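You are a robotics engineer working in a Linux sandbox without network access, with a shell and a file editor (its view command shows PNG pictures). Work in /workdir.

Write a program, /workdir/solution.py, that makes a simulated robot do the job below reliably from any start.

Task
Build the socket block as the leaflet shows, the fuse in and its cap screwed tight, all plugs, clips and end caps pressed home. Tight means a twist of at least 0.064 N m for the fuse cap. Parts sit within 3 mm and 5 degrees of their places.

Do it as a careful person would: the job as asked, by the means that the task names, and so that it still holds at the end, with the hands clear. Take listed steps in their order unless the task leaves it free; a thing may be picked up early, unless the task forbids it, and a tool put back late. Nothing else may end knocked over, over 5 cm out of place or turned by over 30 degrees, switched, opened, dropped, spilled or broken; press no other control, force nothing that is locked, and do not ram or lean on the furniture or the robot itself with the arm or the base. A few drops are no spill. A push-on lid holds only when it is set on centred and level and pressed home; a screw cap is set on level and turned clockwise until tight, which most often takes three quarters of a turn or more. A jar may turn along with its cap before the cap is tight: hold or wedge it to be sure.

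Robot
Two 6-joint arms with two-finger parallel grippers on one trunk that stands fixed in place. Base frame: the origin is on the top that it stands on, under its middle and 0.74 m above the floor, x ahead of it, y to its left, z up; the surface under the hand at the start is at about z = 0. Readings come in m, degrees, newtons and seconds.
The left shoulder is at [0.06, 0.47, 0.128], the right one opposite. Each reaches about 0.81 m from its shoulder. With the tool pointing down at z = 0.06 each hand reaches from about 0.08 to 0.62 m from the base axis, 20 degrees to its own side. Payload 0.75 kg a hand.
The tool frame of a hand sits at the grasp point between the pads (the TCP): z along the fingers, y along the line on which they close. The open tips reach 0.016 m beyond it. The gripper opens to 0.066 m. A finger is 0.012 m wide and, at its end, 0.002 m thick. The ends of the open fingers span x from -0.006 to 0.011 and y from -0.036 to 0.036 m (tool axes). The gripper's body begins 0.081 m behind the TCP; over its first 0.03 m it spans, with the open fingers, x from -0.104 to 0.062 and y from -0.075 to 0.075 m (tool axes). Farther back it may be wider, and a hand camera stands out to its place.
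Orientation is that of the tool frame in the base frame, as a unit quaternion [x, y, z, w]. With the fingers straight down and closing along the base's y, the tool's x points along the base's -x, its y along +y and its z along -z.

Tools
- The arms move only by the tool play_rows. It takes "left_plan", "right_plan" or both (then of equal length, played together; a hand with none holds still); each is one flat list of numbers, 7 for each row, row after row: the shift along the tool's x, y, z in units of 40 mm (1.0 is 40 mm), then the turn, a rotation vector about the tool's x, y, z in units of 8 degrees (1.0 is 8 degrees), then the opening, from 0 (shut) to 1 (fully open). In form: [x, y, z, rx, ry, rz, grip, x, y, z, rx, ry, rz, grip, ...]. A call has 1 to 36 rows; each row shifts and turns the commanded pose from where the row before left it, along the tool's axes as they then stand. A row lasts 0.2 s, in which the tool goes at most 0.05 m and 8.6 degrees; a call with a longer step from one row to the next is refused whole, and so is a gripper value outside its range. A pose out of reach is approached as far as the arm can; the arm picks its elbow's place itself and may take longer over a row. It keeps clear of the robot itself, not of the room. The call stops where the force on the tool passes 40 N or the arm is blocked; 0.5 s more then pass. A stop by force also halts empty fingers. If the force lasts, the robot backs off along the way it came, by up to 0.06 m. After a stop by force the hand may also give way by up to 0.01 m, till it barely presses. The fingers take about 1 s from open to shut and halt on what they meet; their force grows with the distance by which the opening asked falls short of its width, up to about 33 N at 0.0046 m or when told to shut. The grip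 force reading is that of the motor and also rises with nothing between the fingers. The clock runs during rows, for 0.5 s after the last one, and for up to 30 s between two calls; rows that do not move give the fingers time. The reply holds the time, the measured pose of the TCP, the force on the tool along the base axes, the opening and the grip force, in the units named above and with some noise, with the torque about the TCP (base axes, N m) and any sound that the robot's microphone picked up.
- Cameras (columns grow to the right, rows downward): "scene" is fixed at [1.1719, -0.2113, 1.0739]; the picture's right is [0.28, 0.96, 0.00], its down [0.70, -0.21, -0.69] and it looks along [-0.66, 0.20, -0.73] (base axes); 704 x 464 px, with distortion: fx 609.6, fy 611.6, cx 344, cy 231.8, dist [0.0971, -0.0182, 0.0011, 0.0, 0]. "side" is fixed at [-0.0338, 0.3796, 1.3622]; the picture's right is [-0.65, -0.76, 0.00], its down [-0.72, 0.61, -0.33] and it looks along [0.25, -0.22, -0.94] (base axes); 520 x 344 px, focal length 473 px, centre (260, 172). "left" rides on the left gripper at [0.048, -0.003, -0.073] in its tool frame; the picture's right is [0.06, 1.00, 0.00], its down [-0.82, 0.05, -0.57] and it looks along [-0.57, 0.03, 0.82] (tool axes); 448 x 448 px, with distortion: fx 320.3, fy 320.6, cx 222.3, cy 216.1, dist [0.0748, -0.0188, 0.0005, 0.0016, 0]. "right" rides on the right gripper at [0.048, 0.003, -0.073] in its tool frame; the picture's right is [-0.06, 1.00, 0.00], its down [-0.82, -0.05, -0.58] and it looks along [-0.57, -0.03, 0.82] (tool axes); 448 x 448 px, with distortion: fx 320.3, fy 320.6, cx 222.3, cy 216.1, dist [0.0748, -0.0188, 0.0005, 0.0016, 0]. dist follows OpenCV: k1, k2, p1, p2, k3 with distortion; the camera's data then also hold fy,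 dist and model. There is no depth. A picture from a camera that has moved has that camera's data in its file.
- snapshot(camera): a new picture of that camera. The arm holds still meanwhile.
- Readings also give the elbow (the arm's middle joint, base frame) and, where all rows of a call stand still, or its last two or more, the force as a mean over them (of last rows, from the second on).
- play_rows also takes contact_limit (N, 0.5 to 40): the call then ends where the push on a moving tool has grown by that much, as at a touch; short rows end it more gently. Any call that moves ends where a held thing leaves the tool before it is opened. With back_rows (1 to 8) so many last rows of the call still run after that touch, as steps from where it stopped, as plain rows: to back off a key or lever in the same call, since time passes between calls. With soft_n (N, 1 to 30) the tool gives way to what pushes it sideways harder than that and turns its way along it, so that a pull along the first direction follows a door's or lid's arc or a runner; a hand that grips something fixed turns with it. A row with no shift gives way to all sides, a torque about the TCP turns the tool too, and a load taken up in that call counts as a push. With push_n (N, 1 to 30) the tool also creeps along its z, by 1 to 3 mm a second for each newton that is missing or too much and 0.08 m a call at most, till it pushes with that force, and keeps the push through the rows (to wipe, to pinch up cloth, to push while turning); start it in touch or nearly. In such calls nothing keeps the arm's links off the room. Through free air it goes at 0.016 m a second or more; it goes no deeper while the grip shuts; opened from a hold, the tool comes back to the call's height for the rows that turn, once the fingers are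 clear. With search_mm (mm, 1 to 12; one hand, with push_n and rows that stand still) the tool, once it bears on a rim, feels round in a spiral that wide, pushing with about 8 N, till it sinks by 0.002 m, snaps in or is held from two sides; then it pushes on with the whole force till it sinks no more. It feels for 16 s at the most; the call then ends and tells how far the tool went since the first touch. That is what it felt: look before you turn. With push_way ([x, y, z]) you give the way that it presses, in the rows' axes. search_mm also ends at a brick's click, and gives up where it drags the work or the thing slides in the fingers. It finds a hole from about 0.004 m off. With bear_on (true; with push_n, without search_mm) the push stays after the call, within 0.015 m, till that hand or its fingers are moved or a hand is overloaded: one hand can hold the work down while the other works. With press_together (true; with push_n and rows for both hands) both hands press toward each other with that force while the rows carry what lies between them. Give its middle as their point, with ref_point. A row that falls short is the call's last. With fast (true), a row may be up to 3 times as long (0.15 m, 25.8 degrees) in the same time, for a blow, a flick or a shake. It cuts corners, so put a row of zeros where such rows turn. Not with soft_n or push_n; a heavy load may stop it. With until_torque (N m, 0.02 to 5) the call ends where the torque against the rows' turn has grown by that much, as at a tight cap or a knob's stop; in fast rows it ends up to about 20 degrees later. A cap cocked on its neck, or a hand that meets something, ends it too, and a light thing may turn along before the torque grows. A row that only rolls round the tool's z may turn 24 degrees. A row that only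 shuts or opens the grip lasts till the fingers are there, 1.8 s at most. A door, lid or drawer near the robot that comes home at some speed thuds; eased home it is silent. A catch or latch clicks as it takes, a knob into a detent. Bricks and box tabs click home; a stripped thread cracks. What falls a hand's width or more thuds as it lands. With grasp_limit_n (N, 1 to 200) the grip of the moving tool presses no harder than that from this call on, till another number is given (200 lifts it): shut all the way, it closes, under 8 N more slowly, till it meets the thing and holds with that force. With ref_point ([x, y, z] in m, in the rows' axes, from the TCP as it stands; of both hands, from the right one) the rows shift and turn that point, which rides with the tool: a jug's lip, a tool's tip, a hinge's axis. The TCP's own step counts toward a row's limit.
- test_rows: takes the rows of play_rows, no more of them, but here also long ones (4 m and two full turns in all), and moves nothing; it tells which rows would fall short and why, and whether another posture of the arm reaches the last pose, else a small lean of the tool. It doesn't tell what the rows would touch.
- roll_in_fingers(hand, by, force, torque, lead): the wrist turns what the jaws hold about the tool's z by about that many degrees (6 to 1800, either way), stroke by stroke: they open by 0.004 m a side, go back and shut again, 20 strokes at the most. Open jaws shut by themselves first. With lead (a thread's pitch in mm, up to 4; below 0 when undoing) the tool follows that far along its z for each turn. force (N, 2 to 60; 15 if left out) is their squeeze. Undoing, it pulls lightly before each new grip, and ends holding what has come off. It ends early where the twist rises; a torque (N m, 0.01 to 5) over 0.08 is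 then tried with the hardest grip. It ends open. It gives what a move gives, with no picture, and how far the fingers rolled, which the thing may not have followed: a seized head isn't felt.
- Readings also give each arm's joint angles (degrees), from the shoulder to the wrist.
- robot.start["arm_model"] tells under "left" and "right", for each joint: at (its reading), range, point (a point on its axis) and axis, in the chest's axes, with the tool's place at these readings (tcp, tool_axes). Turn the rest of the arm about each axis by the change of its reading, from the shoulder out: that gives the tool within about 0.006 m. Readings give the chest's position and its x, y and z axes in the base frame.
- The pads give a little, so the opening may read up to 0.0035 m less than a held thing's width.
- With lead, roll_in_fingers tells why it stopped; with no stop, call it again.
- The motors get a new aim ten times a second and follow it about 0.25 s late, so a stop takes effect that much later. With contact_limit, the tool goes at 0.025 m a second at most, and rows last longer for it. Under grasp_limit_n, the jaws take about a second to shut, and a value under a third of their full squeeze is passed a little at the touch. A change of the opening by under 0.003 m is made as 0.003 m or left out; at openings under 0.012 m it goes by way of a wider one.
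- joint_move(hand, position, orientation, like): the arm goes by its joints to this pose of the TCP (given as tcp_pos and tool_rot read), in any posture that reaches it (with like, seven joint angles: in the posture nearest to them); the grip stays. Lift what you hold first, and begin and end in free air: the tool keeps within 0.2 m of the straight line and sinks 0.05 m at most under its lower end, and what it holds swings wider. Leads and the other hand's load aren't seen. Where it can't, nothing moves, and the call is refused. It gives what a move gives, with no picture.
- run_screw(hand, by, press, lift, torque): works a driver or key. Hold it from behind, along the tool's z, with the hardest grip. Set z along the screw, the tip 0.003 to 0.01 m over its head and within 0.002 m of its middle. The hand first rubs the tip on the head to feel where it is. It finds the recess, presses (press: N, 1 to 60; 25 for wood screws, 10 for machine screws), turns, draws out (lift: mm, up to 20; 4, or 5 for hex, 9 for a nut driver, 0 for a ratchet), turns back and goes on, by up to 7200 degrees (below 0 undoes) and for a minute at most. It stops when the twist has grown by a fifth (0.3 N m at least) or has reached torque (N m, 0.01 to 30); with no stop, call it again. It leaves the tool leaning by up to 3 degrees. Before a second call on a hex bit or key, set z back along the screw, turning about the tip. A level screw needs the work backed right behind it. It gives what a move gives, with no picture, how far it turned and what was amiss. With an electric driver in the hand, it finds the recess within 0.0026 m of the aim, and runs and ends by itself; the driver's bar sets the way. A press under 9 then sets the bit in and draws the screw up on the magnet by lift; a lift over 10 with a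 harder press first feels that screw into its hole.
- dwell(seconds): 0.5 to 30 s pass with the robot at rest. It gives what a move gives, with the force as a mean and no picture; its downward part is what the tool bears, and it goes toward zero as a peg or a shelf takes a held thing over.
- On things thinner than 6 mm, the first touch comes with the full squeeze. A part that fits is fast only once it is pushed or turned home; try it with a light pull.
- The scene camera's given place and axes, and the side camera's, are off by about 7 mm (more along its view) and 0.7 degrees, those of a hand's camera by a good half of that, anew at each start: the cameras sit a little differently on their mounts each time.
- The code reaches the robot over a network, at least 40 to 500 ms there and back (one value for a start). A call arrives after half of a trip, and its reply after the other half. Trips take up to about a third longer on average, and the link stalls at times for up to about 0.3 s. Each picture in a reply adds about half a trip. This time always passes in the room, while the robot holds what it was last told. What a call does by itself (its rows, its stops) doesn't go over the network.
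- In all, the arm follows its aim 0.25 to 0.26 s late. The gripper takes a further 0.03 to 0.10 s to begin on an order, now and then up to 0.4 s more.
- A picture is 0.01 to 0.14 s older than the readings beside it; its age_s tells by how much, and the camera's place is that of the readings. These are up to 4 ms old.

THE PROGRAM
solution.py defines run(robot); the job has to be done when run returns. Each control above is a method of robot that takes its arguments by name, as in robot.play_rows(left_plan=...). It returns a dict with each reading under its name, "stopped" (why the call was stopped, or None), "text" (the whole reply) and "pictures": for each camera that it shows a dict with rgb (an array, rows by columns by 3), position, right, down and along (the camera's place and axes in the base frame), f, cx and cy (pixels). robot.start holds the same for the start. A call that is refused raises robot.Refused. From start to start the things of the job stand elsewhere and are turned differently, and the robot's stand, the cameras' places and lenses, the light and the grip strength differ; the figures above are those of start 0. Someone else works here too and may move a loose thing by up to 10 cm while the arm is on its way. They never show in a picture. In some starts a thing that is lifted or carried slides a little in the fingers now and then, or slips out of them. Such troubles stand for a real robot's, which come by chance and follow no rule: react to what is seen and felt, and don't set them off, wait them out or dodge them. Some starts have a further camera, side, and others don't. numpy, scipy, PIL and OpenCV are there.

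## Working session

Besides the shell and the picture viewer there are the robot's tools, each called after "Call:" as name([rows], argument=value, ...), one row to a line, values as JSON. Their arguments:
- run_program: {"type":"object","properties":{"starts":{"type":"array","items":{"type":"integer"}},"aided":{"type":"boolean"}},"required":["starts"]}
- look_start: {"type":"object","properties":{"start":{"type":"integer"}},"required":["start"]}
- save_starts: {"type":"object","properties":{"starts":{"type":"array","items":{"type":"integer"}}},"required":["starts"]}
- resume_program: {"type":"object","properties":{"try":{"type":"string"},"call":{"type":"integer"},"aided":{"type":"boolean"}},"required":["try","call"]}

Start 0 reads:
time: 0.0
left_tcp_pos: [0.3138, 0.165, 0.2782]
left_tool_rot: [0.0, 1.0, 0.005, -0.004]
left_ft_force: [0.0, -0.7, 0.2]
left_moment: [0.01, -0.03, -0.01]
left_width: 0.0659
left_gripper_force: 0.1
left_joint angles: [50.2, 9.0, 0.0, 68.9, 0.0, 102.8, 50.1]
left_elbow: [0.128, 0.3889, 0.415]
right_tcp_pos: [0.3278, -0.134, 0.222]
right_tool_rot: [0.0, 1.0, -0.004, -0.003]
right_ft_force: [0.4, -0.2, 0.1]
right_moment: [0.01, 0.01, -0.02]
right_width: 0.0659
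right_gripper_force: 0.1
right_joint angles: [51.5, 14.4, 0.0, 72.1, 0.0, 94.1, 51.4]
right_elbow: [0.1421, -0.3661, 0.4038]
chest position: [0.0001, -0.0002, 0.128]
chest axes: [[1.0, 0.0, 0.0], [0.0, 1.0, 0.0], [0.0, 0.0, 1.0]]
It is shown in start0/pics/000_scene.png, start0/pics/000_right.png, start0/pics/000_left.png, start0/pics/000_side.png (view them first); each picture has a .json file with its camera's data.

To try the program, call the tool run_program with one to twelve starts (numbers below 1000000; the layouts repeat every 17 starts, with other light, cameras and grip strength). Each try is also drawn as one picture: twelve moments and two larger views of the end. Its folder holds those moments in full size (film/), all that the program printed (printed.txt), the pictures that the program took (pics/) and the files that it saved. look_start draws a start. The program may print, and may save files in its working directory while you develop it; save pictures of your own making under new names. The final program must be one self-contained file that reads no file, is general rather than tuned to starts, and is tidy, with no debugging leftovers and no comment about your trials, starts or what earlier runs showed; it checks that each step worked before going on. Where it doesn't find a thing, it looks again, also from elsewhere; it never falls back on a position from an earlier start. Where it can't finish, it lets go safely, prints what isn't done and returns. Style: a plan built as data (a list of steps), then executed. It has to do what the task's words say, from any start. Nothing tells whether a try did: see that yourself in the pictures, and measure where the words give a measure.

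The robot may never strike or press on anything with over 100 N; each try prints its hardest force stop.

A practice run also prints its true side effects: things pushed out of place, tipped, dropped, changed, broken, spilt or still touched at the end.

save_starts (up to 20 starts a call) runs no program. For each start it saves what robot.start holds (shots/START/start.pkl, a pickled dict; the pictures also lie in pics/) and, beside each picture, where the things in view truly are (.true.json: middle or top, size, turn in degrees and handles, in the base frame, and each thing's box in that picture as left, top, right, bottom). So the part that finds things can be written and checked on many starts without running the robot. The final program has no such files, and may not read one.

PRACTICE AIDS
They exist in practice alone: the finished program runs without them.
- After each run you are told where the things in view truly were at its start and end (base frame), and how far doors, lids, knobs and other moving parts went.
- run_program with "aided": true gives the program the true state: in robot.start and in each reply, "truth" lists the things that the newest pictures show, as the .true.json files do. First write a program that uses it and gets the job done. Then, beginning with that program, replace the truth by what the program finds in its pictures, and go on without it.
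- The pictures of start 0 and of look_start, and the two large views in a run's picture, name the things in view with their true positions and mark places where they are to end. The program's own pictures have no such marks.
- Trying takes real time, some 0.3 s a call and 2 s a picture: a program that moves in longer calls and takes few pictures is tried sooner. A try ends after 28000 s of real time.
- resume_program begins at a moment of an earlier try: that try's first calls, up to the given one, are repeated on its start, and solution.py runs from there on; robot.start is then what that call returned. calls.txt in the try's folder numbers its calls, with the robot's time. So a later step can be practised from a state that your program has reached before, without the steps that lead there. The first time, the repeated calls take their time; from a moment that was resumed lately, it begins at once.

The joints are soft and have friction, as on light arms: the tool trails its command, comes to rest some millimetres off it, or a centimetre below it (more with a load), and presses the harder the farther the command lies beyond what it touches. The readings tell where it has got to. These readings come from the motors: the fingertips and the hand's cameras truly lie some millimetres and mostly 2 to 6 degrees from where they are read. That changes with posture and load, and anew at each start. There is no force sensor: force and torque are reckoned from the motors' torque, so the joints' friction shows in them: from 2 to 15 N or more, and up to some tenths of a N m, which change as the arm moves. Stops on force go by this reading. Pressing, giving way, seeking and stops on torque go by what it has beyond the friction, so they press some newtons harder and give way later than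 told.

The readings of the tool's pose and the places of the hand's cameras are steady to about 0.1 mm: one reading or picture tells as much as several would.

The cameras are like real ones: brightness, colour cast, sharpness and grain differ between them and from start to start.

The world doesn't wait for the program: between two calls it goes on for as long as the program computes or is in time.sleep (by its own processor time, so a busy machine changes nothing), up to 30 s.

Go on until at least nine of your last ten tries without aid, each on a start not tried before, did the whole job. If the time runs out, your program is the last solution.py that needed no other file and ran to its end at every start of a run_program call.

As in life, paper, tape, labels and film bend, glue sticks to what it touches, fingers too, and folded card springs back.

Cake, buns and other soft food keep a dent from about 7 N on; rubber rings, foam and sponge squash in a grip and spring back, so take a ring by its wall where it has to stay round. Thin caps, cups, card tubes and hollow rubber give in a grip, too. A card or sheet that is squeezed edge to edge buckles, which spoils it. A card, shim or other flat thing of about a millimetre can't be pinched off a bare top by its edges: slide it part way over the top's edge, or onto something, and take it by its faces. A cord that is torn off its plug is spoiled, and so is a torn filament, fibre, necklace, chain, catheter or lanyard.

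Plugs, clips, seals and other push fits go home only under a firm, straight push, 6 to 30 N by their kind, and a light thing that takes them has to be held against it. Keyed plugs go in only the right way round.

```bash
cd /workdir; ls -laR . | head -50; cat start0/pics/*.json; nproc; free -g; python3 -c "import cv2, numpy, scipy; print(cv2.__version__, numpy.__version__, scipy.__version__)"
```

```text
.:
total 16
drwxr-xr-x  4 agent agent 4096 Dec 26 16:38 .
drwxr-xr-x 22 root  root  4096 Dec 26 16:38 ..
drwxr-xr-x  2 agent agent 4096 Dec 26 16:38 pics
drwxr-xr-x  3 agent agent 4096 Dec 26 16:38 start0

./pics:
total 8
drwxr-xr-x 2 agent agent 4096 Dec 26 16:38 .
drwxr-xr-x 4 agent agent 4096 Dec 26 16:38 ..

./start0:
total 12
drwxr-xr-x 3 agent agent 4096 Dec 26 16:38 .
drwxr-xr-x 4 agent agent 4096 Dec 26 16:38 ..
drwxr-xr-x 2 agent agent 4096 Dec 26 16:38 pics

./start0/pics:
total 1416
drwxr-xr-x 2 agent agent   4096 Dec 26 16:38 .
drwxr-xr-x 3 agent agent   4096 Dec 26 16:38 ..
-rw-r--r-- 1 agent agent    276 Jan  1  1970 000_left.json
-rw-r--r-- 1 agent agent 315338 Jan  1  1970 000_left.png
-rw-r--r-- 1 agent agent    279 Jan  1  1970 000_right.json
-rw-r--r-- 1 agent agent 310299 Jan  1  1970 000_right.png
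-rw-r--r-- 1 agent agent    272 Jan  1  1970 000_scene.json
-rw-r--r-- 1 agent agent 470598 Jan  1  1970 000_scene.png
-rw-r--r-- 1 agent agent    199 Jan  1  1970 000_side.json
-rw-r--r-- 1 agent agent 325079 Jan  1  1970 000_side.png
{"position": [0.2674, 0.1612, 0.3509], "right": [-0.0607, 0.9981, 0.0098], "down": [0.8199, 0.0443, 0.5707], "along": [0.5693, 0.0427, -0.8211], "f": 320.3, "cx": 222.3, "cy": 216.1, "fy": 320.6, "dist": [0.0748, -0.0188, 0.0005, 0.0016, 0], "model": "radial", "age_s": 0.093}{"position": [0.2795, -0.1306, 0.2953], "right": [0.0572, 0.9983, -0.0096], "down": [0.8198, -0.0415, 0.5711], "along": [0.5698, -0.0405, -0.8208], "f": 320.3, "cx": 222.3, "cy": 216.1, "fy": 320.6, "dist": [0.0748, -0.0188, 0.0005, 0.0016, 0], "model": "radial", "age_s": 0.107}{"position": [1.1719, -0.2113, 1.0739], "right": [0.2845, 0.9587, 0.0], "down": [0.6974, -0.207, -0.6861], "along": [-0.6577, 0.1952, -0.7275], "f": 609.6, "cx": 344.0, "cy": 231.8, "fy": 611.6, "dist": [0.0971, -0.0182, 0.0011, 0.0, 0], "model": "radial", "age_s": 0.114}{"position": [-0.0338, 0.3796, 1.3622], "right": [-0.6504, -0.7596, 0.0], "down": [-0.7163, 0.6133, -0.3329], "along": [0.2529, -0.2165, -0.943], "f": 472.6, "cx": 260.0, "cy": 172.0, "age_s": 0.094}2
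               total        used        free      shared  buff/cache   available
Mem:               3           0           3           0           0           3
Swap:              0           0           0
4.12.0 2.3.5 1.16.1
```

View /workdir/start0/pics/000_scene.png

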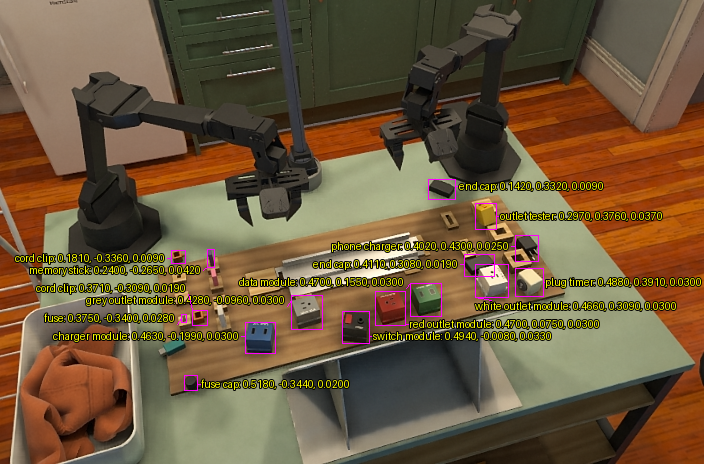

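View /workdir/start0/pics/000_right.png

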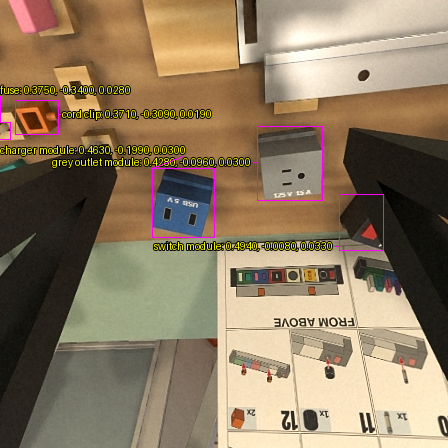

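View /workdir/start0/pics/000_left.png

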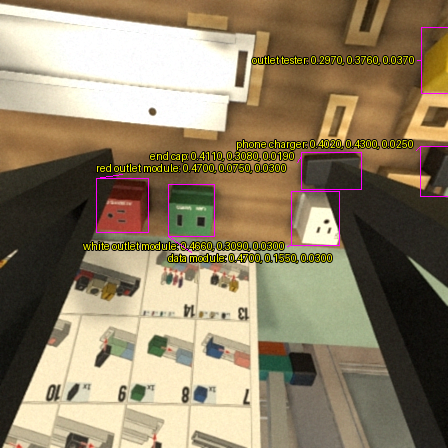

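View /workdir/start0/pics/000_side.png

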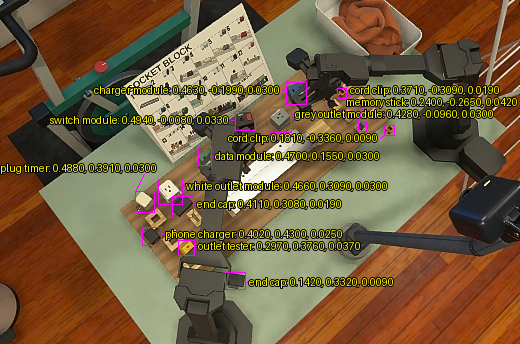

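Call:
save_starts(starts=[0,1,2,3,4,5,6,7,8,9,10,11,12,13,14,15,16])

```text
shots/0: start.pkl, pics/000_scene.true.json, pics/000_right.true.json, pics/000_left.true.json, pics/000_side.true.json
shots/1: start.pkl, pics/000_scene.true.json, pics/000_right.true.json, pics/000_left.true.json, pics/000_side.true.json
shots/2: start.pkl, pics/000_scene.true.json, pics/000_right.true.json, pics/000_left.true.json, pics/000_side.true.json
shots/3: start.pkl, pics/000_scene.true.json, pics/000_right.true.json, pics/000_left.true.json, pics/000_side.true.json
shots/4: start.pkl, pics/000_scene.true.json, pics/000_right.true.json, pics/000_left.true.json, pics/000_side.true.json
shots/5: start.pkl, pics/000_scene.true.json, pics/000_right.true.json, pics/000_left.true.json, pics/000_side.true.json
shots/6: start.pkl, pics/000_scene.true.json, pics/000_right.true.json, pics/000_left.true.json, pics/000_side.true.json
shots/7: start.pkl, pics/000_scene.true.json, pics/000_right.true.json, pics/000_left.true.json, pics/000_side.true.json
shots/8: start.pkl, pics/000_scene.true.json, pics/000_right.true.json, pics/000_left.true.json, pics/000_side.true.json
shots/9: start.pkl, pics/000_scene.true.json, pics/000_right.true.json, pics/000_left.true.json, pics/000_side.true.json
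shots/10: start.pkl, pics/000_scene.true.json, pics/000_right.true.json, pics/000_left.true.json, pics/000_side.true.json
shots/11: start.pkl, pics/000_scene.true.json, pics/000_right.true.json, pics/000_left.true.json, pics/000_side.true.json
shots/12: start.pkl, pics/000_scene.true.json, pics/000_right.true.json, pics/000_left.true.json, pics/000_side.true.json
shots/13: start.pkl, pics/000_scene.true.json, pics/000_right.true.json, pics/000_left.true.json, pics/000_side.true.json
shots/14: start.pkl, pics/000_scene.true.json, pics/000_right.true.json, pics/000_left.true.json, pics/000_side.true.json
shots/15: start.pkl, pics/000_scene.true.json, pics/000_right.true.json, pics/000_left.true.json, pics/000_side.true.json
shots/16: start.pkl, pics/000_scene.true.json, pics/000_right.true.json, pics/000_left.true.json, pics/000_side.true.json
```

```bash
cd /workdir; ls shots/0 shots/0/pics; cat shots/0/pics/000_scene.true.json; echo; python3 -c "
import pickle
d=pickle.load(open('shots/0/start.pkl','rb'))
for k,v in d.items():
    if k=='pictures':
        for c,p in v.items():
            print(c,{a:(b if a!='rgb' else b.shape) for a,b in p.items()})
    else: print(k,repr(v))
"
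```

```text
shots/0:
pics
start.pkl

shots/0/pics:
000_left.json
000_left.png
000_left.true.json
000_right.json
000_right.png
000_right.true.json
000_scene.json
000_scene.png
000_scene.true.json
000_side.json
000_side.png
000_side.true.json
{"time_s": 0.0, "things": [{"name": "switch module", "centre": [0.494, -0.008, 0.033], "size": [0.05, 0.05, 0.045], "yaw": 65.0, "tilt": 0, "foot_top_z": [0.01, 0.055], "box": [342, 311, 369, 343]}, {"name": "white outlet module", "centre": [0.466, 0.309, 0.03], "size": [0.05, 0.05, 0.04], "yaw": -180.0, "tilt": 0, "foot_top_z": [0.01, 0.05], "box": [475, 264, 508, 297]}, {"name": "grey outlet module", "centre": [0.428, -0.096, 0.03], "size": [0.05, 0.05, 0.04], "yaw": 93.0, "tilt": 0, "foot_top_z": [0.01, 0.05], "box": [291, 295, 322, 329]}, {"name": "red outlet module", "centre": [0.47, 0.075, 0.03], "size": [0.05, 0.05, 0.04], "yaw": -90.0, "tilt": 0, "foot_top_z": [0.01, 0.05], "box": [375, 291, 405, 325]}, {"name": "charger module", "centre": [0.463, -0.199, 0.03], "size": [0.05, 0.05, 0.04], "yaw": -109.0, "tilt": 0, "foot_top_z": [0.01, 0.05], "box": [245, 322, 275, 353]}, {"name": "data module", "centre": [0.47, 0.155, 0.03], "size": [0.05, 0.05, 0.04], "yaw": -90.0, "tilt": 0, "foot_top_z": [0.01, 0.05], "box": [410, 283, 441, 316]}, {"name": "fuse", "centre": [0.375, -0.34, 0.028], "size": [0.006, 0.006, 0.032], "yaw": -90.0, "tilt": 0, "foot_top_z": [0.012, 0.044], "box": [181, 314, 186, 322]}, {"name": "end cap", "centre": [0.142, 0.332, 0.009], "size": [0.018, 0.058, 0.039], "yaw": 130.0, "tilt": 90, "foot_top_z": [0.0, 0.018], "box": [428, 179, 455, 199]}, {"name": "end cap", "centre": [0.411, 0.308, 0.019], "size": [0.018, 0.058, 0.039], "yaw": 10.0, "tilt": 90, "foot_top_z": [0.01, 0.028], "box": [464, 254, 494, 276]},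 {"name": "fuse cap", "centre": [0.518, -0.344, 0.02], "size": [0.021, 0.021, 0.019], "yaw": 7.0, "tilt": 0, "foot_top_z": [0.01, 0.029], "box": [184, 375, 197, 390]}, {"name": "cord clip", "centre": [0.181, -0.336, 0.009], "size": [0.018, 0.022, 0.027], "yaw": 78.0, "tilt": 90, "foot_top_z": [0.0, 0.018], "box": [171, 250, 185, 263]}, {"name": "cord clip", "centre": [0.371, -0.309, 0.019], "size": [0.018, 0.022, 0.027], "yaw": 72.0, "tilt": 90, "foot_top_z": [0.01, 0.028], "box": [192, 310, 207, 325]}, {"name": "outlet tester", "centre": [0.297, 0.376, 0.037], "size": [0.036, 0.032, 0.062], "yaw": 179.0, "tilt": 33, "foot_top_z": [-0.001, 0.075], "box": [475, 203, 496, 229]}, {"name": "plug timer", "centre": [0.488, 0.391, 0.03], "size": [0.042, 0.04, 0.058], "yaw": 14.0, "tilt": 90, "foot_top_z": [0.01, 0.05], "box": [515, 268, 543, 296]}, {"name": "phone charger", "centre": [0.402, 0.43, 0.025], "size": [0.032, 0.03, 0.058], "yaw": -86.0, "tilt": 90, "foot_top_z": [0.01, 0.04], "box": [515, 235, 538, 261]}, {"name": "memory stick", "centre": [0.24, -0.265, 0.042], "size": [0.018, 0.009, 0.049], "yaw": 0.0, "tilt": 0, "foot_top_z": [0.017, 0.066], "box": [207, 249, 214, 267]}]}
stopped None
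text 'time: 0.0\nleft_tcp_pos: [0.3138, 0.165, 0.2782]\nleft_tool_rot: [0.0, 1.0, 0.005, -0.004]\nleft_ft_force: [0.0, -0.7, 0.2]\nleft_moment: [0.01, -0.03, -0.01]\nleft_width: 0.0659\nleft_gripper_force: 0.1\nleft_joint angles: [50.2, 9.0, 0.0, 68.9, 0.0, 102.8, 50.1]\nleft_elbow: [0.128, 0.3889, 0.415]\nright_tcp_pos: [0.3278, -0.134, 0.222]\nright_tool_rot: [0.0, 1.0, -0.004, -0.003]\nright_ft_force: [0.4, -0.2, 0.1]\nright_moment: [0.01, 0.01, -0.02]\nright_width: 0.0659\nright_gripper_force: 0.1\nright_joint angles: [51.5, 14.4, 0.0, 72.1, 0.0, 94.1, 51.4]\nright_elbow: [0.1421, -0.3661, 0.4038]\nchest position: [0.0001, -0.0002, 0.128]\nchest axes: [[1.0, 0.0, 0.0], [0.0, 1.0, 0.0], [0.0, 0.0, 1.0]]'
time 0.0
left_tcp_pos [0.3138, 0.165, 0.2782]
left_tool_rot [0.0, 1.0, 0.005, -0.004]
left_ft_force [0.0, -0.7, 0.2]
left_moment [0.01, -0.03, -0.01]
left_width 0.0659
left_gripper_force 0.1
left_joint angles [50.2, 9.0, 0.0, 68.9, 0.0, 102.8, 50.1]
left_elbow [0.128, 0.3889, 0.415]
right_tcp_pos [0.3278, -0.134, 0.222]
right_tool_rot [0.0, 1.0, -0.004, -0.003]
right_ft_force [0.4, -0.2, 0.1]
right_moment [0.01, 0.01, -0.02]
right_width 0.0659
right_gripper_force 0.1
right_joint angles [51.5, 14.4, 0.0, 72.1, 0.0, 94.1, 51.4]
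right_elbow [0.1421, -0.3661, 0.4038]
chest position [0.0001, -0.0002, 0.128]
chest axes [[1.0, 0.0, 0.0], [0.0, 1.0, 0.0], [0.0, 0.0, 1.0]]
scene {'position': array([ 1.1719, -0.2113,  1.0739]), 'right': array([0.2845, 0.9587, 0.    ]), 'down': array([ 0.6974, -0.207 , -0.6861]), 'along': array([-0.6577,  0.1952, -0.7275]), 'f': 609.6, 'cx': 344.0, 'cy': 231.8, 'fy': 611.6, 'dist': array([ 0.0971, -0.0182,  0.0011,  0.    ,  0.    ]), 'model': 'radial', 'age_s': 0.114, 'rgb': (464, 704, 3)}
right {'position': array([ 0.2795, -0.1306,  0.2953]), 'right': array([ 0.0572,  0.9983, -0.0096]), 'down': array([ 0.8198, -0.0415,  0.5711]), 'along': array([ 0.5698, -0.0405, -0.8208]), 'f': 320.3, 'cx': 222.3, 'cy': 216.1, 'fy': 320.6, 'dist': array([ 0.0748, -0.0188,  0.0005,  0.0016,  0.    ]), 'model': 'radial', 'age_s': 0.107, 'rgb': (448, 448, 3)}
left {'position': array([0.2674, 0.1612, 0.3509]), 'right': array([-0.0607,  0.9981,  0.0098]), 'down': array([0.8199, 0.0443, 0.5707]), 'along': array([ 0.5693,  0.0427, -0.8211]), 'f': 320.3, 'cx': 222.3, 'cy': 216.1, 'fy': 320.6, 'dist': array([ 0.0748, -0.0188,  0.0005,  0.0016,  0.    ]), 'model': 'radial', 'age_s': 0.093, 'rgb': (448, 448, 3)}
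side {'position': array([-0.0338,  0.3796,  1.3622]), 'right': array([-0.6504, -0.7596,  0.    ]), 'down': array([-0.7163,  0.6133, -0.3329]), 'along': array([ 0.2529, -0.2165, -0.943 ]), 'f': 472.6, 'cx': 260.0, 'cy': 172.0, 'age_s': 0.094, 'rgb': (344, 520, 3)}
arm_model {'left': {'at': [50.24, 8.99, 0.0, 68.89, -0.01, 102.83, 50.15], 'range': [[-175.0, 175.0], [-104.0, 70.0], [0.0, 0.0], [2.0, 178.0], [-175.0, 175.0], [-105.0, 126.0], [-175.0, 175.0]], 'point': [[0.06, 0.47, -0.048], [0.06, 0.47, 0.0], [0.06, 0.47, 0.0], [0.1276, 0.3887, 0.287], [0.2527, 0.2384, 0.329], [0.3152, 0.1632, 0.35], [0.3144, 0.1643, 0.2453]], 'axis': [[0.0, 0.0, -1.0], [0.7687, 0.6396, 0.0], [0.0, 0.0, 0.0], [0.7687, 0.6396, 0.0], [-0.6253, 0.7516, -0.2099], [0.7687, 0.6396, 0.0002], [0.0078, -0.0097, 0.9999]], 'slides': [False, False, False, False, False, False, False], 'tcp': [0.3137, 0.1652, 0.1503], 'tool_axes': [[-1.0, 0.0008, 0.007], [0.0008, 1.0, 0.0097], [-0.007, 0.0097, -0.9999]]}, 'right': {'at': [51.47, 14.42, 0.0, 72.13, 0.01, 94.1, 51.38], 'range': [[-175.0, 175.0], [-104.0, 70.0], [0.0, 0.0], [2.0, 178.0], [-175.0, 175.0], [-105.0, 126.0], [-175.0, 175.0]], 'point': [[0.06, -0.47, -0.048], [0.06, -0.47, 0.0], [0.06, -0.47, 0.0], [0.1425, -0.3664, 0.2758], [0.2668, -0.2103, 0.2878], [0.329, -0.1322, 0.2938], [0.3283, -0.1331, 0.1891]], 'axis': [[0.0, 0.0, 1.0], [-0.7822, 0.623, 0.0], [0.0, 0.0, 0.0], [-0.7822, 0.623, 0.0], [0.6219, 0.7808, 0.0602], [-0.7822, 0.623, 0.0002], [-0.0073, -0.0088, -0.9999]], 'slides': [False, False, False, False, False, False, False], 'tcp': [0.3277, -0.134, 0.0941], 'tool_axes': [[-1.0, -0.0006, 0.0065], [-0.0007, 1.0, -0.0088], [-0.0065, -0.0088, -0.9999]]}}
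```

```bash
cd /workdir; mkdir -p tmp; python3 -c "
import json
for s in range(17):
    print('--- start',s)
    seen={}
    for c in ['scene','side','left','right']:
        try: d=json.load(open(f'shots/{s}/pics/000_{c}.true.json'))
        except: print('no',c); continue
        for t in d['things']:
            seen[(t['name'],tuple(t['centre']))]=t
    for k,t in sorted(seen.items()):
        print('  %-22s'%t['name'],t['centre'],t['size'],'yaw',t['yaw'],'tilt',t['tilt'],t['foot_top_z'],{a:b for a,b in t.items() if a not in('name','centre','size','yaw','tilt','foot_top_z','box')} or '')
" > tmp/all.txt; head -150 tmp/all.txt
```

```text
--- start 0
  charger module         [0.463, -0.199, 0.03] [0.05, 0.05, 0.04] yaw -109.0 tilt 0 [0.01, 0.05] 
  cord clip              [0.181, -0.336, 0.009] [0.018, 0.022, 0.027] yaw 78.0 tilt 90 [0.0, 0.018] 
  cord clip              [0.371, -0.309, 0.019] [0.018, 0.022, 0.027] yaw 72.0 tilt 90 [0.01, 0.028] 
  data module            [0.47, 0.155, 0.03] [0.05, 0.05, 0.04] yaw -90.0 tilt 0 [0.01, 0.05] 
  end cap                [0.142, 0.332, 0.009] [0.018, 0.058, 0.039] yaw 130.0 tilt 90 [0.0, 0.018] 
  end cap                [0.411, 0.308, 0.019] [0.018, 0.058, 0.039] yaw 10.0 tilt 90 [0.01, 0.028] 
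  fuse                   [0.375, -0.34, 0.028] [0.006, 0.006, 0.032] yaw -90.0 tilt 0 [0.012, 0.044] 
  fuse cap               [0.518, -0.344, 0.02] [0.021, 0.021, 0.019] yaw 7.0 tilt 0 [0.01, 0.029] 
  grey outlet module     [0.428, -0.096, 0.03] [0.05, 0.05, 0.04] yaw 93.0 tilt 0 [0.01, 0.05] 
  memory stick           [0.24, -0.265, 0.042] [0.018, 0.009, 0.049] yaw 0.0 tilt 0 [0.017, 0.066] 
  outlet tester          [0.297, 0.376, 0.037] [0.036, 0.032, 0.062] yaw 179.0 tilt 33 [-0.001, 0.075] 
  phone charger          [0.402, 0.43, 0.025] [0.032, 0.03, 0.058] yaw -86.0 tilt 90 [0.01, 0.04] 
  plug timer             [0.488, 0.391, 0.03] [0.042, 0.04, 0.058] yaw 14.0 tilt 90 [0.01, 0.05] 
  red outlet module      [0.47, 0.075, 0.03] [0.05, 0.05, 0.04] yaw -90.0 tilt 0 [0.01, 0.05] 
  switch module          [0.494, -0.008, 0.033] [0.05, 0.05, 0.045] yaw 65.0 tilt 0 [0.01, 0.055] 
  white outlet module    [0.466, 0.309, 0.03] [0.05, 0.05, 0.04] yaw -180.0 tilt 0 [0.01, 0.05] 
--- start 1
  charger module         [0.408, -0.218, 0.03] [0.05, 0.05, 0.04] yaw 12.0 tilt 0 [0.01, 0.05] 
  cord clip              [0.177, -0.383, 0.009] [0.018, 0.022, 0.027] yaw 128.0 tilt 90 [0.0, 0.018] 
  cord clip              [0.372, -0.311, 0.019] [0.018, 0.022, 0.027] yaw -59.0 tilt 90 [0.01, 0.028] 
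  data module            [0.443, 0.157, 0.03] [0.05, 0.05, 0.04] yaw -116.0 tilt 0 [0.01, 0.05] 
  end cap                [0.174, 0.323, 0.013] [0.018, 0.058, 0.039] yaw 154.0 tilt 71 [-0.002, 0.027] 
  end cap                [0.364, 0.248, 0.019] [0.018, 0.058, 0.039] yaw -111.0 tilt 90 [0.01, 0.028] 
  fuse                   [0.375, -0.34, 0.028] [0.006, 0.006, 0.032] yaw -90.0 tilt 0 [0.012, 0.044] 
  fuse cap               [0.479, -0.327, 0.02] [0.021, 0.021, 0.019] yaw -59.0 tilt 0 [0.01, 0.029] 
  grey outlet module     [0.484, -0.167, 0.03] [0.05, 0.05, 0.04] yaw -25.0 tilt 0 [0.01, 0.05] 
  memory stick           [0.24, -0.265, 0.042] [0.018, 0.009, 0.049] yaw 0.0 tilt 0 [0.017, 0.066] 
  outlet tester          [0.283, 0.349, 0.026] [0.036, 0.032, 0.062] yaw -78.0 tilt 90 [0.01, 0.042] 
  phone charger          [0.479, 0.443, 0.025] [0.032, 0.03, 0.058] yaw -69.0 tilt 90 [0.01, 0.04] 
  plug timer             [0.386, 0.36, 0.03] [0.042, 0.04, 0.058] yaw -13.0 tilt 90 [0.01, 0.05] 
  red outlet module      [0.47, 0.075, 0.03] [0.05, 0.05, 0.04] yaw -90.0 tilt 0 [0.01, 0.05] 
  switch module          [0.471, -0.047, 0.033] [0.05, 0.05, 0.045] yaw 99.0 tilt 0 [0.01, 0.055] 
  white outlet module    [0.485, 0.313, 0.03] [0.05, 0.05, 0.04] yaw -178.0 tilt 0 [0.01, 0.05] 
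--- start 2
  charger module         [0.392, -0.186, 0.03] [0.05, 0.05, 0.04] yaw -176.0 tilt 0 [0.01, 0.05] 
  cord clip              [0.187, -0.391, 0.009] [0.018, 0.022, 0.027] yaw 92.0 tilt 90 [0.0, 0.018] 
  cord clip              [0.321, -0.376, 0.019] [0.018, 0.022, 0.027] yaw -159.0 tilt 90 [0.01, 0.028] 
  data module            [0.489, 0.185, 0.03] [0.05, 0.05, 0.04] yaw -179.0 tilt 0 [0.01, 0.05] 
  end cap                [0.188, 0.328, 0.012] [0.018, 0.058, 0.039] yaw -175.0 tilt 98 [0.0, 0.024] 
  end cap                [0.508, 0.291, 0.019] [0.018, 0.058, 0.039] yaw 19.0 tilt 90 [0.01, 0.028] 
  fuse                   [0.375, -0.34, 0.028] [0.006, 0.006, 0.032] yaw -90.0 tilt 0 [0.012, 0.044] 
  fuse cap               [0.495, -0.268, 0.02] [0.021, 0.021, 0.019] yaw 96.0 tilt 0 [0.01, 0.029] 
  grey outlet module     [0.442, -0.091, 0.03] [0.05, 0.05, 0.04] yaw 96.0 tilt 0 [0.01, 0.05] 
  memory stick           [0.24, -0.265, 0.042] [0.018, 0.009, 0.049] yaw 0.0 tilt 0 [0.017, 0.066] 
  outlet tester          [0.301, 0.328, 0.026] [0.036, 0.032, 0.062] yaw 18.0 tilt 90 [0.01, 0.042] 
  phone charger          [0.371, 0.475, 0.02] [0.032, 0.03, 0.058] yaw 85.0 tilt 90 [0.0, 0.039] 
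  plug timer             [0.418, 0.258, 0.03] [0.042, 0.04, 0.058] yaw -106.0 tilt 90 [0.01, 0.05] 
  red outlet module      [0.476, -0.19, 0.03] [0.05, 0.05, 0.04] yaw 115.0 tilt 0 [0.01, 0.05] 
  switch module          [0.422, 0.114, 0.033] [0.05, 0.05, 0.045] yaw 99.0 tilt 0 [0.01, 0.055] 
  white outlet module    [0.541, 0.372, 0.027] [0.05, 0.05, 0.04] yaw 135.0 tilt 12 [0.0, 0.054] 
--- start 3
  card reader            [0.295, -0.265, 0.039] [0.024, 0.01, 0.043] yaw 0.0 tilt 0 [0.017, 0.06] 
  charger module         [0.429, -0.178, 0.03] [0.05, 0.05, 0.04] yaw 83.0 tilt 0 [0.01, 0.05] 
  cord clip              [0.261, -0.401, 0.011] [0.018, 0.022, 0.027] yaw -91.0 tilt 59 [-0.004, 0.026] 
  cord clip              [0.392, -0.297, 0.019] [0.018, 0.022, 0.027] yaw 131.0 tilt 90 [0.01, 0.028] 
  data module            [0.501, 0.161, 0.03] [0.05, 0.05, 0.04] yaw -91.0 tilt 0 [0.01, 0.05] 
  end cap                [0.215, 0.316, 0.021] [0.018, 0.058, 0.039] yaw 180.0 tilt 99 [0.007, 0.034] 
  end cap                [0.348, 0.26, 0.019] [0.018, 0.058, 0.039] yaw 62.0 tilt 90 [0.01, 0.028] 
  fuse cap               [0.481, -0.282, 0.02] [0.021, 0.021, 0.019] yaw -4.0 tilt 0 [0.01, 0.029] 
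  grey outlet module     [0.482, -0.085, 0.03] [0.05, 0.05, 0.04] yaw -118.0 tilt 0 [0.01, 0.05] 
  memory stick           [0.24, -0.265, 0.042] [0.018, 0.009, 0.049] yaw 0.0 tilt 0 [0.017, 0.066] 
  outlet tester          [0.255, 0.39, 0.044] [0.036, 0.032, 0.062] yaw 0.0 tilt 0 [0.013, 0.075] 
  phone charger          [0.33, 0.468, 0.019] [0.032, 0.03, 0.058] yaw -179.0 tilt 97 [0.0, 0.037] 
  plug timer             [0.335, 0.338, 0.033] [0.042, 0.04, 0.058] yaw 87.0 tilt 66 [0.002, 0.064] 
  red outlet module      [0.47, 0.075, 0.03] [0.05, 0.05, 0.04] yaw -90.0 tilt 0 [0.01, 0.05] 
  switch module          [0.481, 0.005, 0.033] [0.05, 0.05, 0.045] yaw -112.0 tilt 0 [0.01, 0.055] 
  white outlet module    [0.495, 0.414, 0.03] [0.05, 0.05, 0.04] yaw 59.0 tilt 0 [0.01, 0.05] 
--- start 4
  charger module         [0.453, -0.241, 0.03] [0.05, 0.05, 0.04] yaw 175.0 tilt 0 [0.01, 0.05] 
  cord clip              [0.264, -0.412, 0.022] [0.018, 0.022, 0.027] yaw -90.0 tilt 103 [0.01, 0.033] 
  cord clip              [0.36, -0.46, 0.011] [0.018, 0.022, 0.027] yaw -73.0 tilt 90 [0.0, 0.022] 
  data module            [0.47, 0.105, 0.03] [0.05, 0.05, 0.04] yaw -90.0 tilt 0 [0.01, 0.05] 
  end cap                [0.175, 0.35, 0.014] [0.018, 0.058, 0.039] yaw 180.0 tilt 82 [-0.001, 0.028] 
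  end cap                [0.402, 0.232, 0.019] [0.018, 0.058, 0.039] yaw 2.0 tilt 90 [0.01, 0.028] 
  fuse                   [0.375, -0.39, 0.028] [0.006, 0.006, 0.032] yaw -90.0 tilt 0 [0.012, 0.044] 
  fuse cap               [0.546, -0.344, 0.011] [0.021, 0.021, 0.019] yaw -89.0 tilt 90 [-0.004, 0.025] 
  grey outlet module     [0.433, -0.15, 0.03] [0.05, 0.05, 0.04] yaw -6.0 tilt 0 [0.01, 0.05] 
  memory stick           [0.24, -0.315, 0.042] [0.018, 0.009, 0.049] yaw 0.0 tilt 0 [0.017, 0.066] 
  outlet tester          [0.305, 0.269, 0.026] [0.036, 0.032, 0.062] yaw 11.0 tilt 90 [0.01, 0.042] 
  phone charger          [0.357, 0.386, 0.025] [0.032, 0.03, 0.058] yaw 68.0 tilt 90 [0.01, 0.04] 
  plug timer             [0.476, 0.208, 0.03] [0.042, 0.04, 0.058] yaw 58.0 tilt 90 [0.01, 0.05] 
  red outlet module      [0.47, 0.025, 0.03] [0.05, 0.05, 0.04] yaw -90.0 tilt 0 [0.01, 0.05] 
  switch module          [0.433, -0.062, 0.033] [0.05, 0.05, 0.045] yaw 71.0 tilt 0 [0.01, 0.055] 
  white outlet module    [0.486, 0.331, 0.03] [0.05, 0.05, 0.04] yaw 99.0 tilt 0 [0.01, 0.05] 
--- start 5
  charger module         [0.396, -0.183, 0.03] [0.05, 0.05, 0.04] yaw -123.0 tilt 0 [0.01, 0.05] 
  cord clip              [0.152, -0.333, 0.009] [0.018, 0.022, 0.027] yaw 123.0 tilt 90 [0.0, 0.018] 
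  cord clip              [0.421, -0.384, 0.019] [0.018, 0.022, 0.027] yaw -84.0 tilt 90 [0.01, 0.028] 
  data module            [0.47, 0.155, 0.03] [0.05, 0.05, 0.04] yaw -90.0 tilt 0 [0.01, 0.05] 
  end cap                [0.179, 0.359, 0.015] [0.018, 0.058, 0.039] yaw -180.0 tilt 97 [0.0, 0.029] 
  end cap                [0.334, 0.255, 0.019] [0.018, 0.058, 0.039] yaw 77.0 tilt 90 [0.01, 0.028] 
  fuse                   [0.375, -0.34, 0.028] [0.006, 0.006, 0.032] yaw -90.0 tilt 0 [0.012, 0.044] 
  fuse cap               [0.487, -0.293, 0.02] [0.021, 0.021, 0.019] yaw 137.0 tilt 0 [0.01, 0.029] 
  grey outlet module     [0.47, -0.085, 0.03] [0.05, 0.05, 0.04] yaw -90.0 tilt 0 [0.01, 0.05] 
  memory stick           [0.24, -0.265, 0.042] [0.018, 0.009, 0.049] yaw 0.0 tilt 0 [0.017, 0.066] 
  outlet tester          [0.25, 0.327, 0.029] [0.036, 0.032, 0.062] yaw -178.0 tilt 96 [0.01, 0.048] 
  phone charger          [0.489, 0.448, 0.025] [0.032, 0.03, 0.058] yaw -8.0 tilt 90 [0.01, 0.04] 
  plug timer             [0.343, 0.344, 0.03] [0.042, 0.04, 0.058] yaw -81.0 tilt 90 [0.01, 0.05] 
  red outlet module      [0.488, 0.069, 0.03] [0.05, 0.05, 0.04] yaw 6.0 tilt 0 [0.01, 0.05] 
  switch module          [0.47, -0.005, 0.033] [0.05, 0.05, 0.045] yaw -90.0 tilt 0 [0.01, 0.055] 
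  white outlet module    [0.417, 0.258, 0.03] [0.05, 0.05, 0.04] yaw -61.0 tilt 0 [0.01, 0.05] 
--- start 6
  charger module         [0.483, -0.149, 0.03] [0.05, 0.05, 0.04] yaw -45.0 tilt 0 [0.01, 0.05] 
  cord clip              [0.215, -0.281, 0.019] [0.018, 0.022, 0.027] yaw 77.0 tilt 90 [0.01, 0.028] 
  cord clip              [0.305, -0.362, 0.011] [0.018, 0.022, 0.027] yaw -91.0 tilt 90 [0.0, 0.022] 
  data module            [0.439, 0.213, 0.03] [0.05, 0.05, 0.04] yaw -173.0 tilt 0 [0.01, 0.05] 
  end cap                [0.178, 0.35, 0.009] [0.018, 0.058, 0.039] yaw 19.0 tilt 90 [0.0, 0.018] 
  end cap                [0.476, 0.327, 0.019] [0.018, 0.058, 0.039] yaw -167.0 tilt 90 [0.01, 0.028] 
  fuse                   [0.375, -0.29, 0.028] [0.006, 0.006, 0.032] yaw -90.0 tilt 0 [0.012, 0.044] 
  fuse cap               [0.489, -0.217, 0.02] [0.021, 0.021, 0.019] yaw -50.0 tilt 0 [0.01, 0.029] 
  grey outlet module     [0.497, -0.039, 0.03] [0.05, 0.05, 0.04] yaw -173.0 tilt 0 [0.01, 0.05] 
  memory stick           [0.24, -0.215, 0.042] [0.018, 0.009, 0.049] yaw 0.0 tilt 0 [0.017, 0.066] 
  outlet tester          [0.297, 0.466, 0.026] [0.036, 0.032, 0.062] yaw -177.0 tilt 90 [0.01, 0.042] 
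  phone charger          [0.383, 0.439, 0.025] [0.032, 0.03, 0.058] yaw 176.0 tilt 90 [0.01, 0.04] 
  plug timer             [0.433, 0.523, 0.026] [0.042, 0.04, 0.058] yaw -119.0 tilt 90 [0.0, 0.051] 
  red outlet module      [0.47, 0.125, 0.03] [0.05, 0.05, 0.04] yaw -90.0 tilt 0 [0.01, 0.05] 
  switch module          [0.47, 0.045, 0.033] [0.05, 0.05, 0.045] yaw -90.0 tilt 0 [0.01, 0.055] 
  white outlet module    [0.506, 0.401, 0.03] [0.05, 0.05, 0.04] yaw 8.0 tilt 0 [0.01, 0.05] 
--- start 7
  charger module         [0.371, -0.259, 0.03] [0.05, 0.05, 0.04] yaw -21.0 tilt 0 [0.01, 0.05] 
  cord clip              [0.23, -0.355, 0.019] [0.018, 0.022, 0.027] yaw 101.0 tilt 90 [0.01, 0.028] 
  cord clip              [0.364, -0.428, 0.019] [0.018, 0.022, 0.027] yaw -76.0 tilt 90 [0.01, 0.028] 
  data module            [0.489, 0.105, 0.03] [0.05, 0.05, 0.04] yaw 54.0 tilt 0 [0.01, 0.05] 
  end cap                [0.259, 0.25, 0.033] [0.018, 0.058, 0.039] yaw -90.0 tilt 0 [0.013, 0.052] 
  end cap                [0.307, 0.228, 0.019] [0.018, 0.058, 0.039] yaw 176.0 tilt 90 [0.01, 0.028] 
  fuse                   [0.375, -0.39, 0.028] [0.006, 0.006, 0.032] yaw -90.0 tilt 0 [0.012, 0.044] 
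  fuse cap               [0.549, -0.374, 0.01] [0.021, 0.021, 0.019] yaw 87.0 tilt 90 [-0.003, 0.023] 
  grey outlet module     [0.438, -0.17, 0.03] [0.05, 0.05, 0.04] yaw 39.0 tilt 0 [0.01, 0.05] 
  memory stick           [0.24, -0.315, 0.042] [0.018, 0.009, 0.049] yaw 0.0 tilt 0 [0.017, 0.066] 
  outlet tester          [0.148, 0.266, 0.016] [0.036, 0.032, 0.062] yaw -20.0 tilt 90 [0.0, 0.032] 
  phone charger          [0.441, 0.418, 0.019] [0.032, 0.03, 0.058] yaw 174.0 tilt 98 [0.0, 0.037] 
  plug timer             [0.475, 0.262, 0.03] [0.042, 0.04, 0.058] yaw 57.0 tilt 90 [0.01, 0.05] 
  red outlet module      [0.492, 0.021, 0.03] [0.05, 0.05, 0.04] yaw -7.0 tilt 0 [0.01, 0.05] 
  switch module          [0.449, -0.059, 0.033] [0.05, 0.05, 0.045] yaw -33.0 tilt 0 [0.01, 0.055] 
  white outlet module    [0.47, 0.185, 0.03] [0.05, 0.05, 0.04] yaw -90.0 tilt 0 [0.01, 0.05] 
--- start 8
  charger module         [0.427, -0.216, 0.03] [0.05, 0.05, 0.04] yaw 179.0 tilt 0 [0.01, 0.05] 
  cord clip              [0.205, -0.403, 0.019] [0.018, 0.022, 0.027] yaw 178.0 tilt 90 [0.01, 0.028] 
  cord clip              [0.341, -0.363, 0.019] [0.018, 0.022, 0.027] yaw -124.0 tilt 90 [0.01, 0.028] 
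  data module            [0.47, 0.105, 0.03] [0.05, 0.05, 0.04] yaw -90.0 tilt 0 [0.01, 0.05] 
  end cap                [0.177, 0.244, 0.014] [0.018, 0.058, 0.039] yaw -180.0 tilt 88 [0.0, 0.029] 
  end cap                [0.37, 0.21, 0.019] [0.018, 0.058, 0.039] yaw -95.0 tilt 90 [0.01, 0.028] 
  fuse                   [0.375, -0.39, 0.028] [0.006, 0.006, 0.032] yaw -90.0 tilt 0 [0.012, 0.044] 
  fuse cap               [0.44, -0.413, 0.02] [0.021, 0.021, 0.019] yaw 165.0 tilt 0 [0.01, 0.029] 
  grey outlet module     [0.47, -0.135, 0.03] [0.05, 0.05, 0.04] yaw -90.0 tilt 0 [0.01, 0.05] 
  memory stick           [0.24, -0.315, 0.042] [0.018, 0.009, 0.049] yaw 0.0 tilt 0 [0.017, 0.066] 
  outlet tester          [0.196, 0.349, 0.024] [0.036, 0.032, 0.062] yaw -140.0 tilt 99 [0.0, 0.048] 
  phone charger          [0.539, 0.286, 0.022] [0.032, 0.03, 0.058] yaw 136.0 tilt 99 [0.0, 0.044] 
  plug timer             [0.391, 0.466, 0.029] [0.042, 0.04, 0.058] yaw 103.0 tilt 180 [0.0, 0.058] 
```

```bash
cd /workdir; python3 -c "
import cv2,numpy as np
for k,rng in enumerate([range(0,4),range(4,8),range(8,12),range(12,16)]):
    ims=[cv2.imread(f'shots/{s}/pics/000_scene.png') for s in rng]
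    cv2.imwrite(f'tmp/m{k}.png',np.vstack([np.hstack(ims[:2]),np.hstack(ims[2:])]))
"
```

```text
(no output)
```

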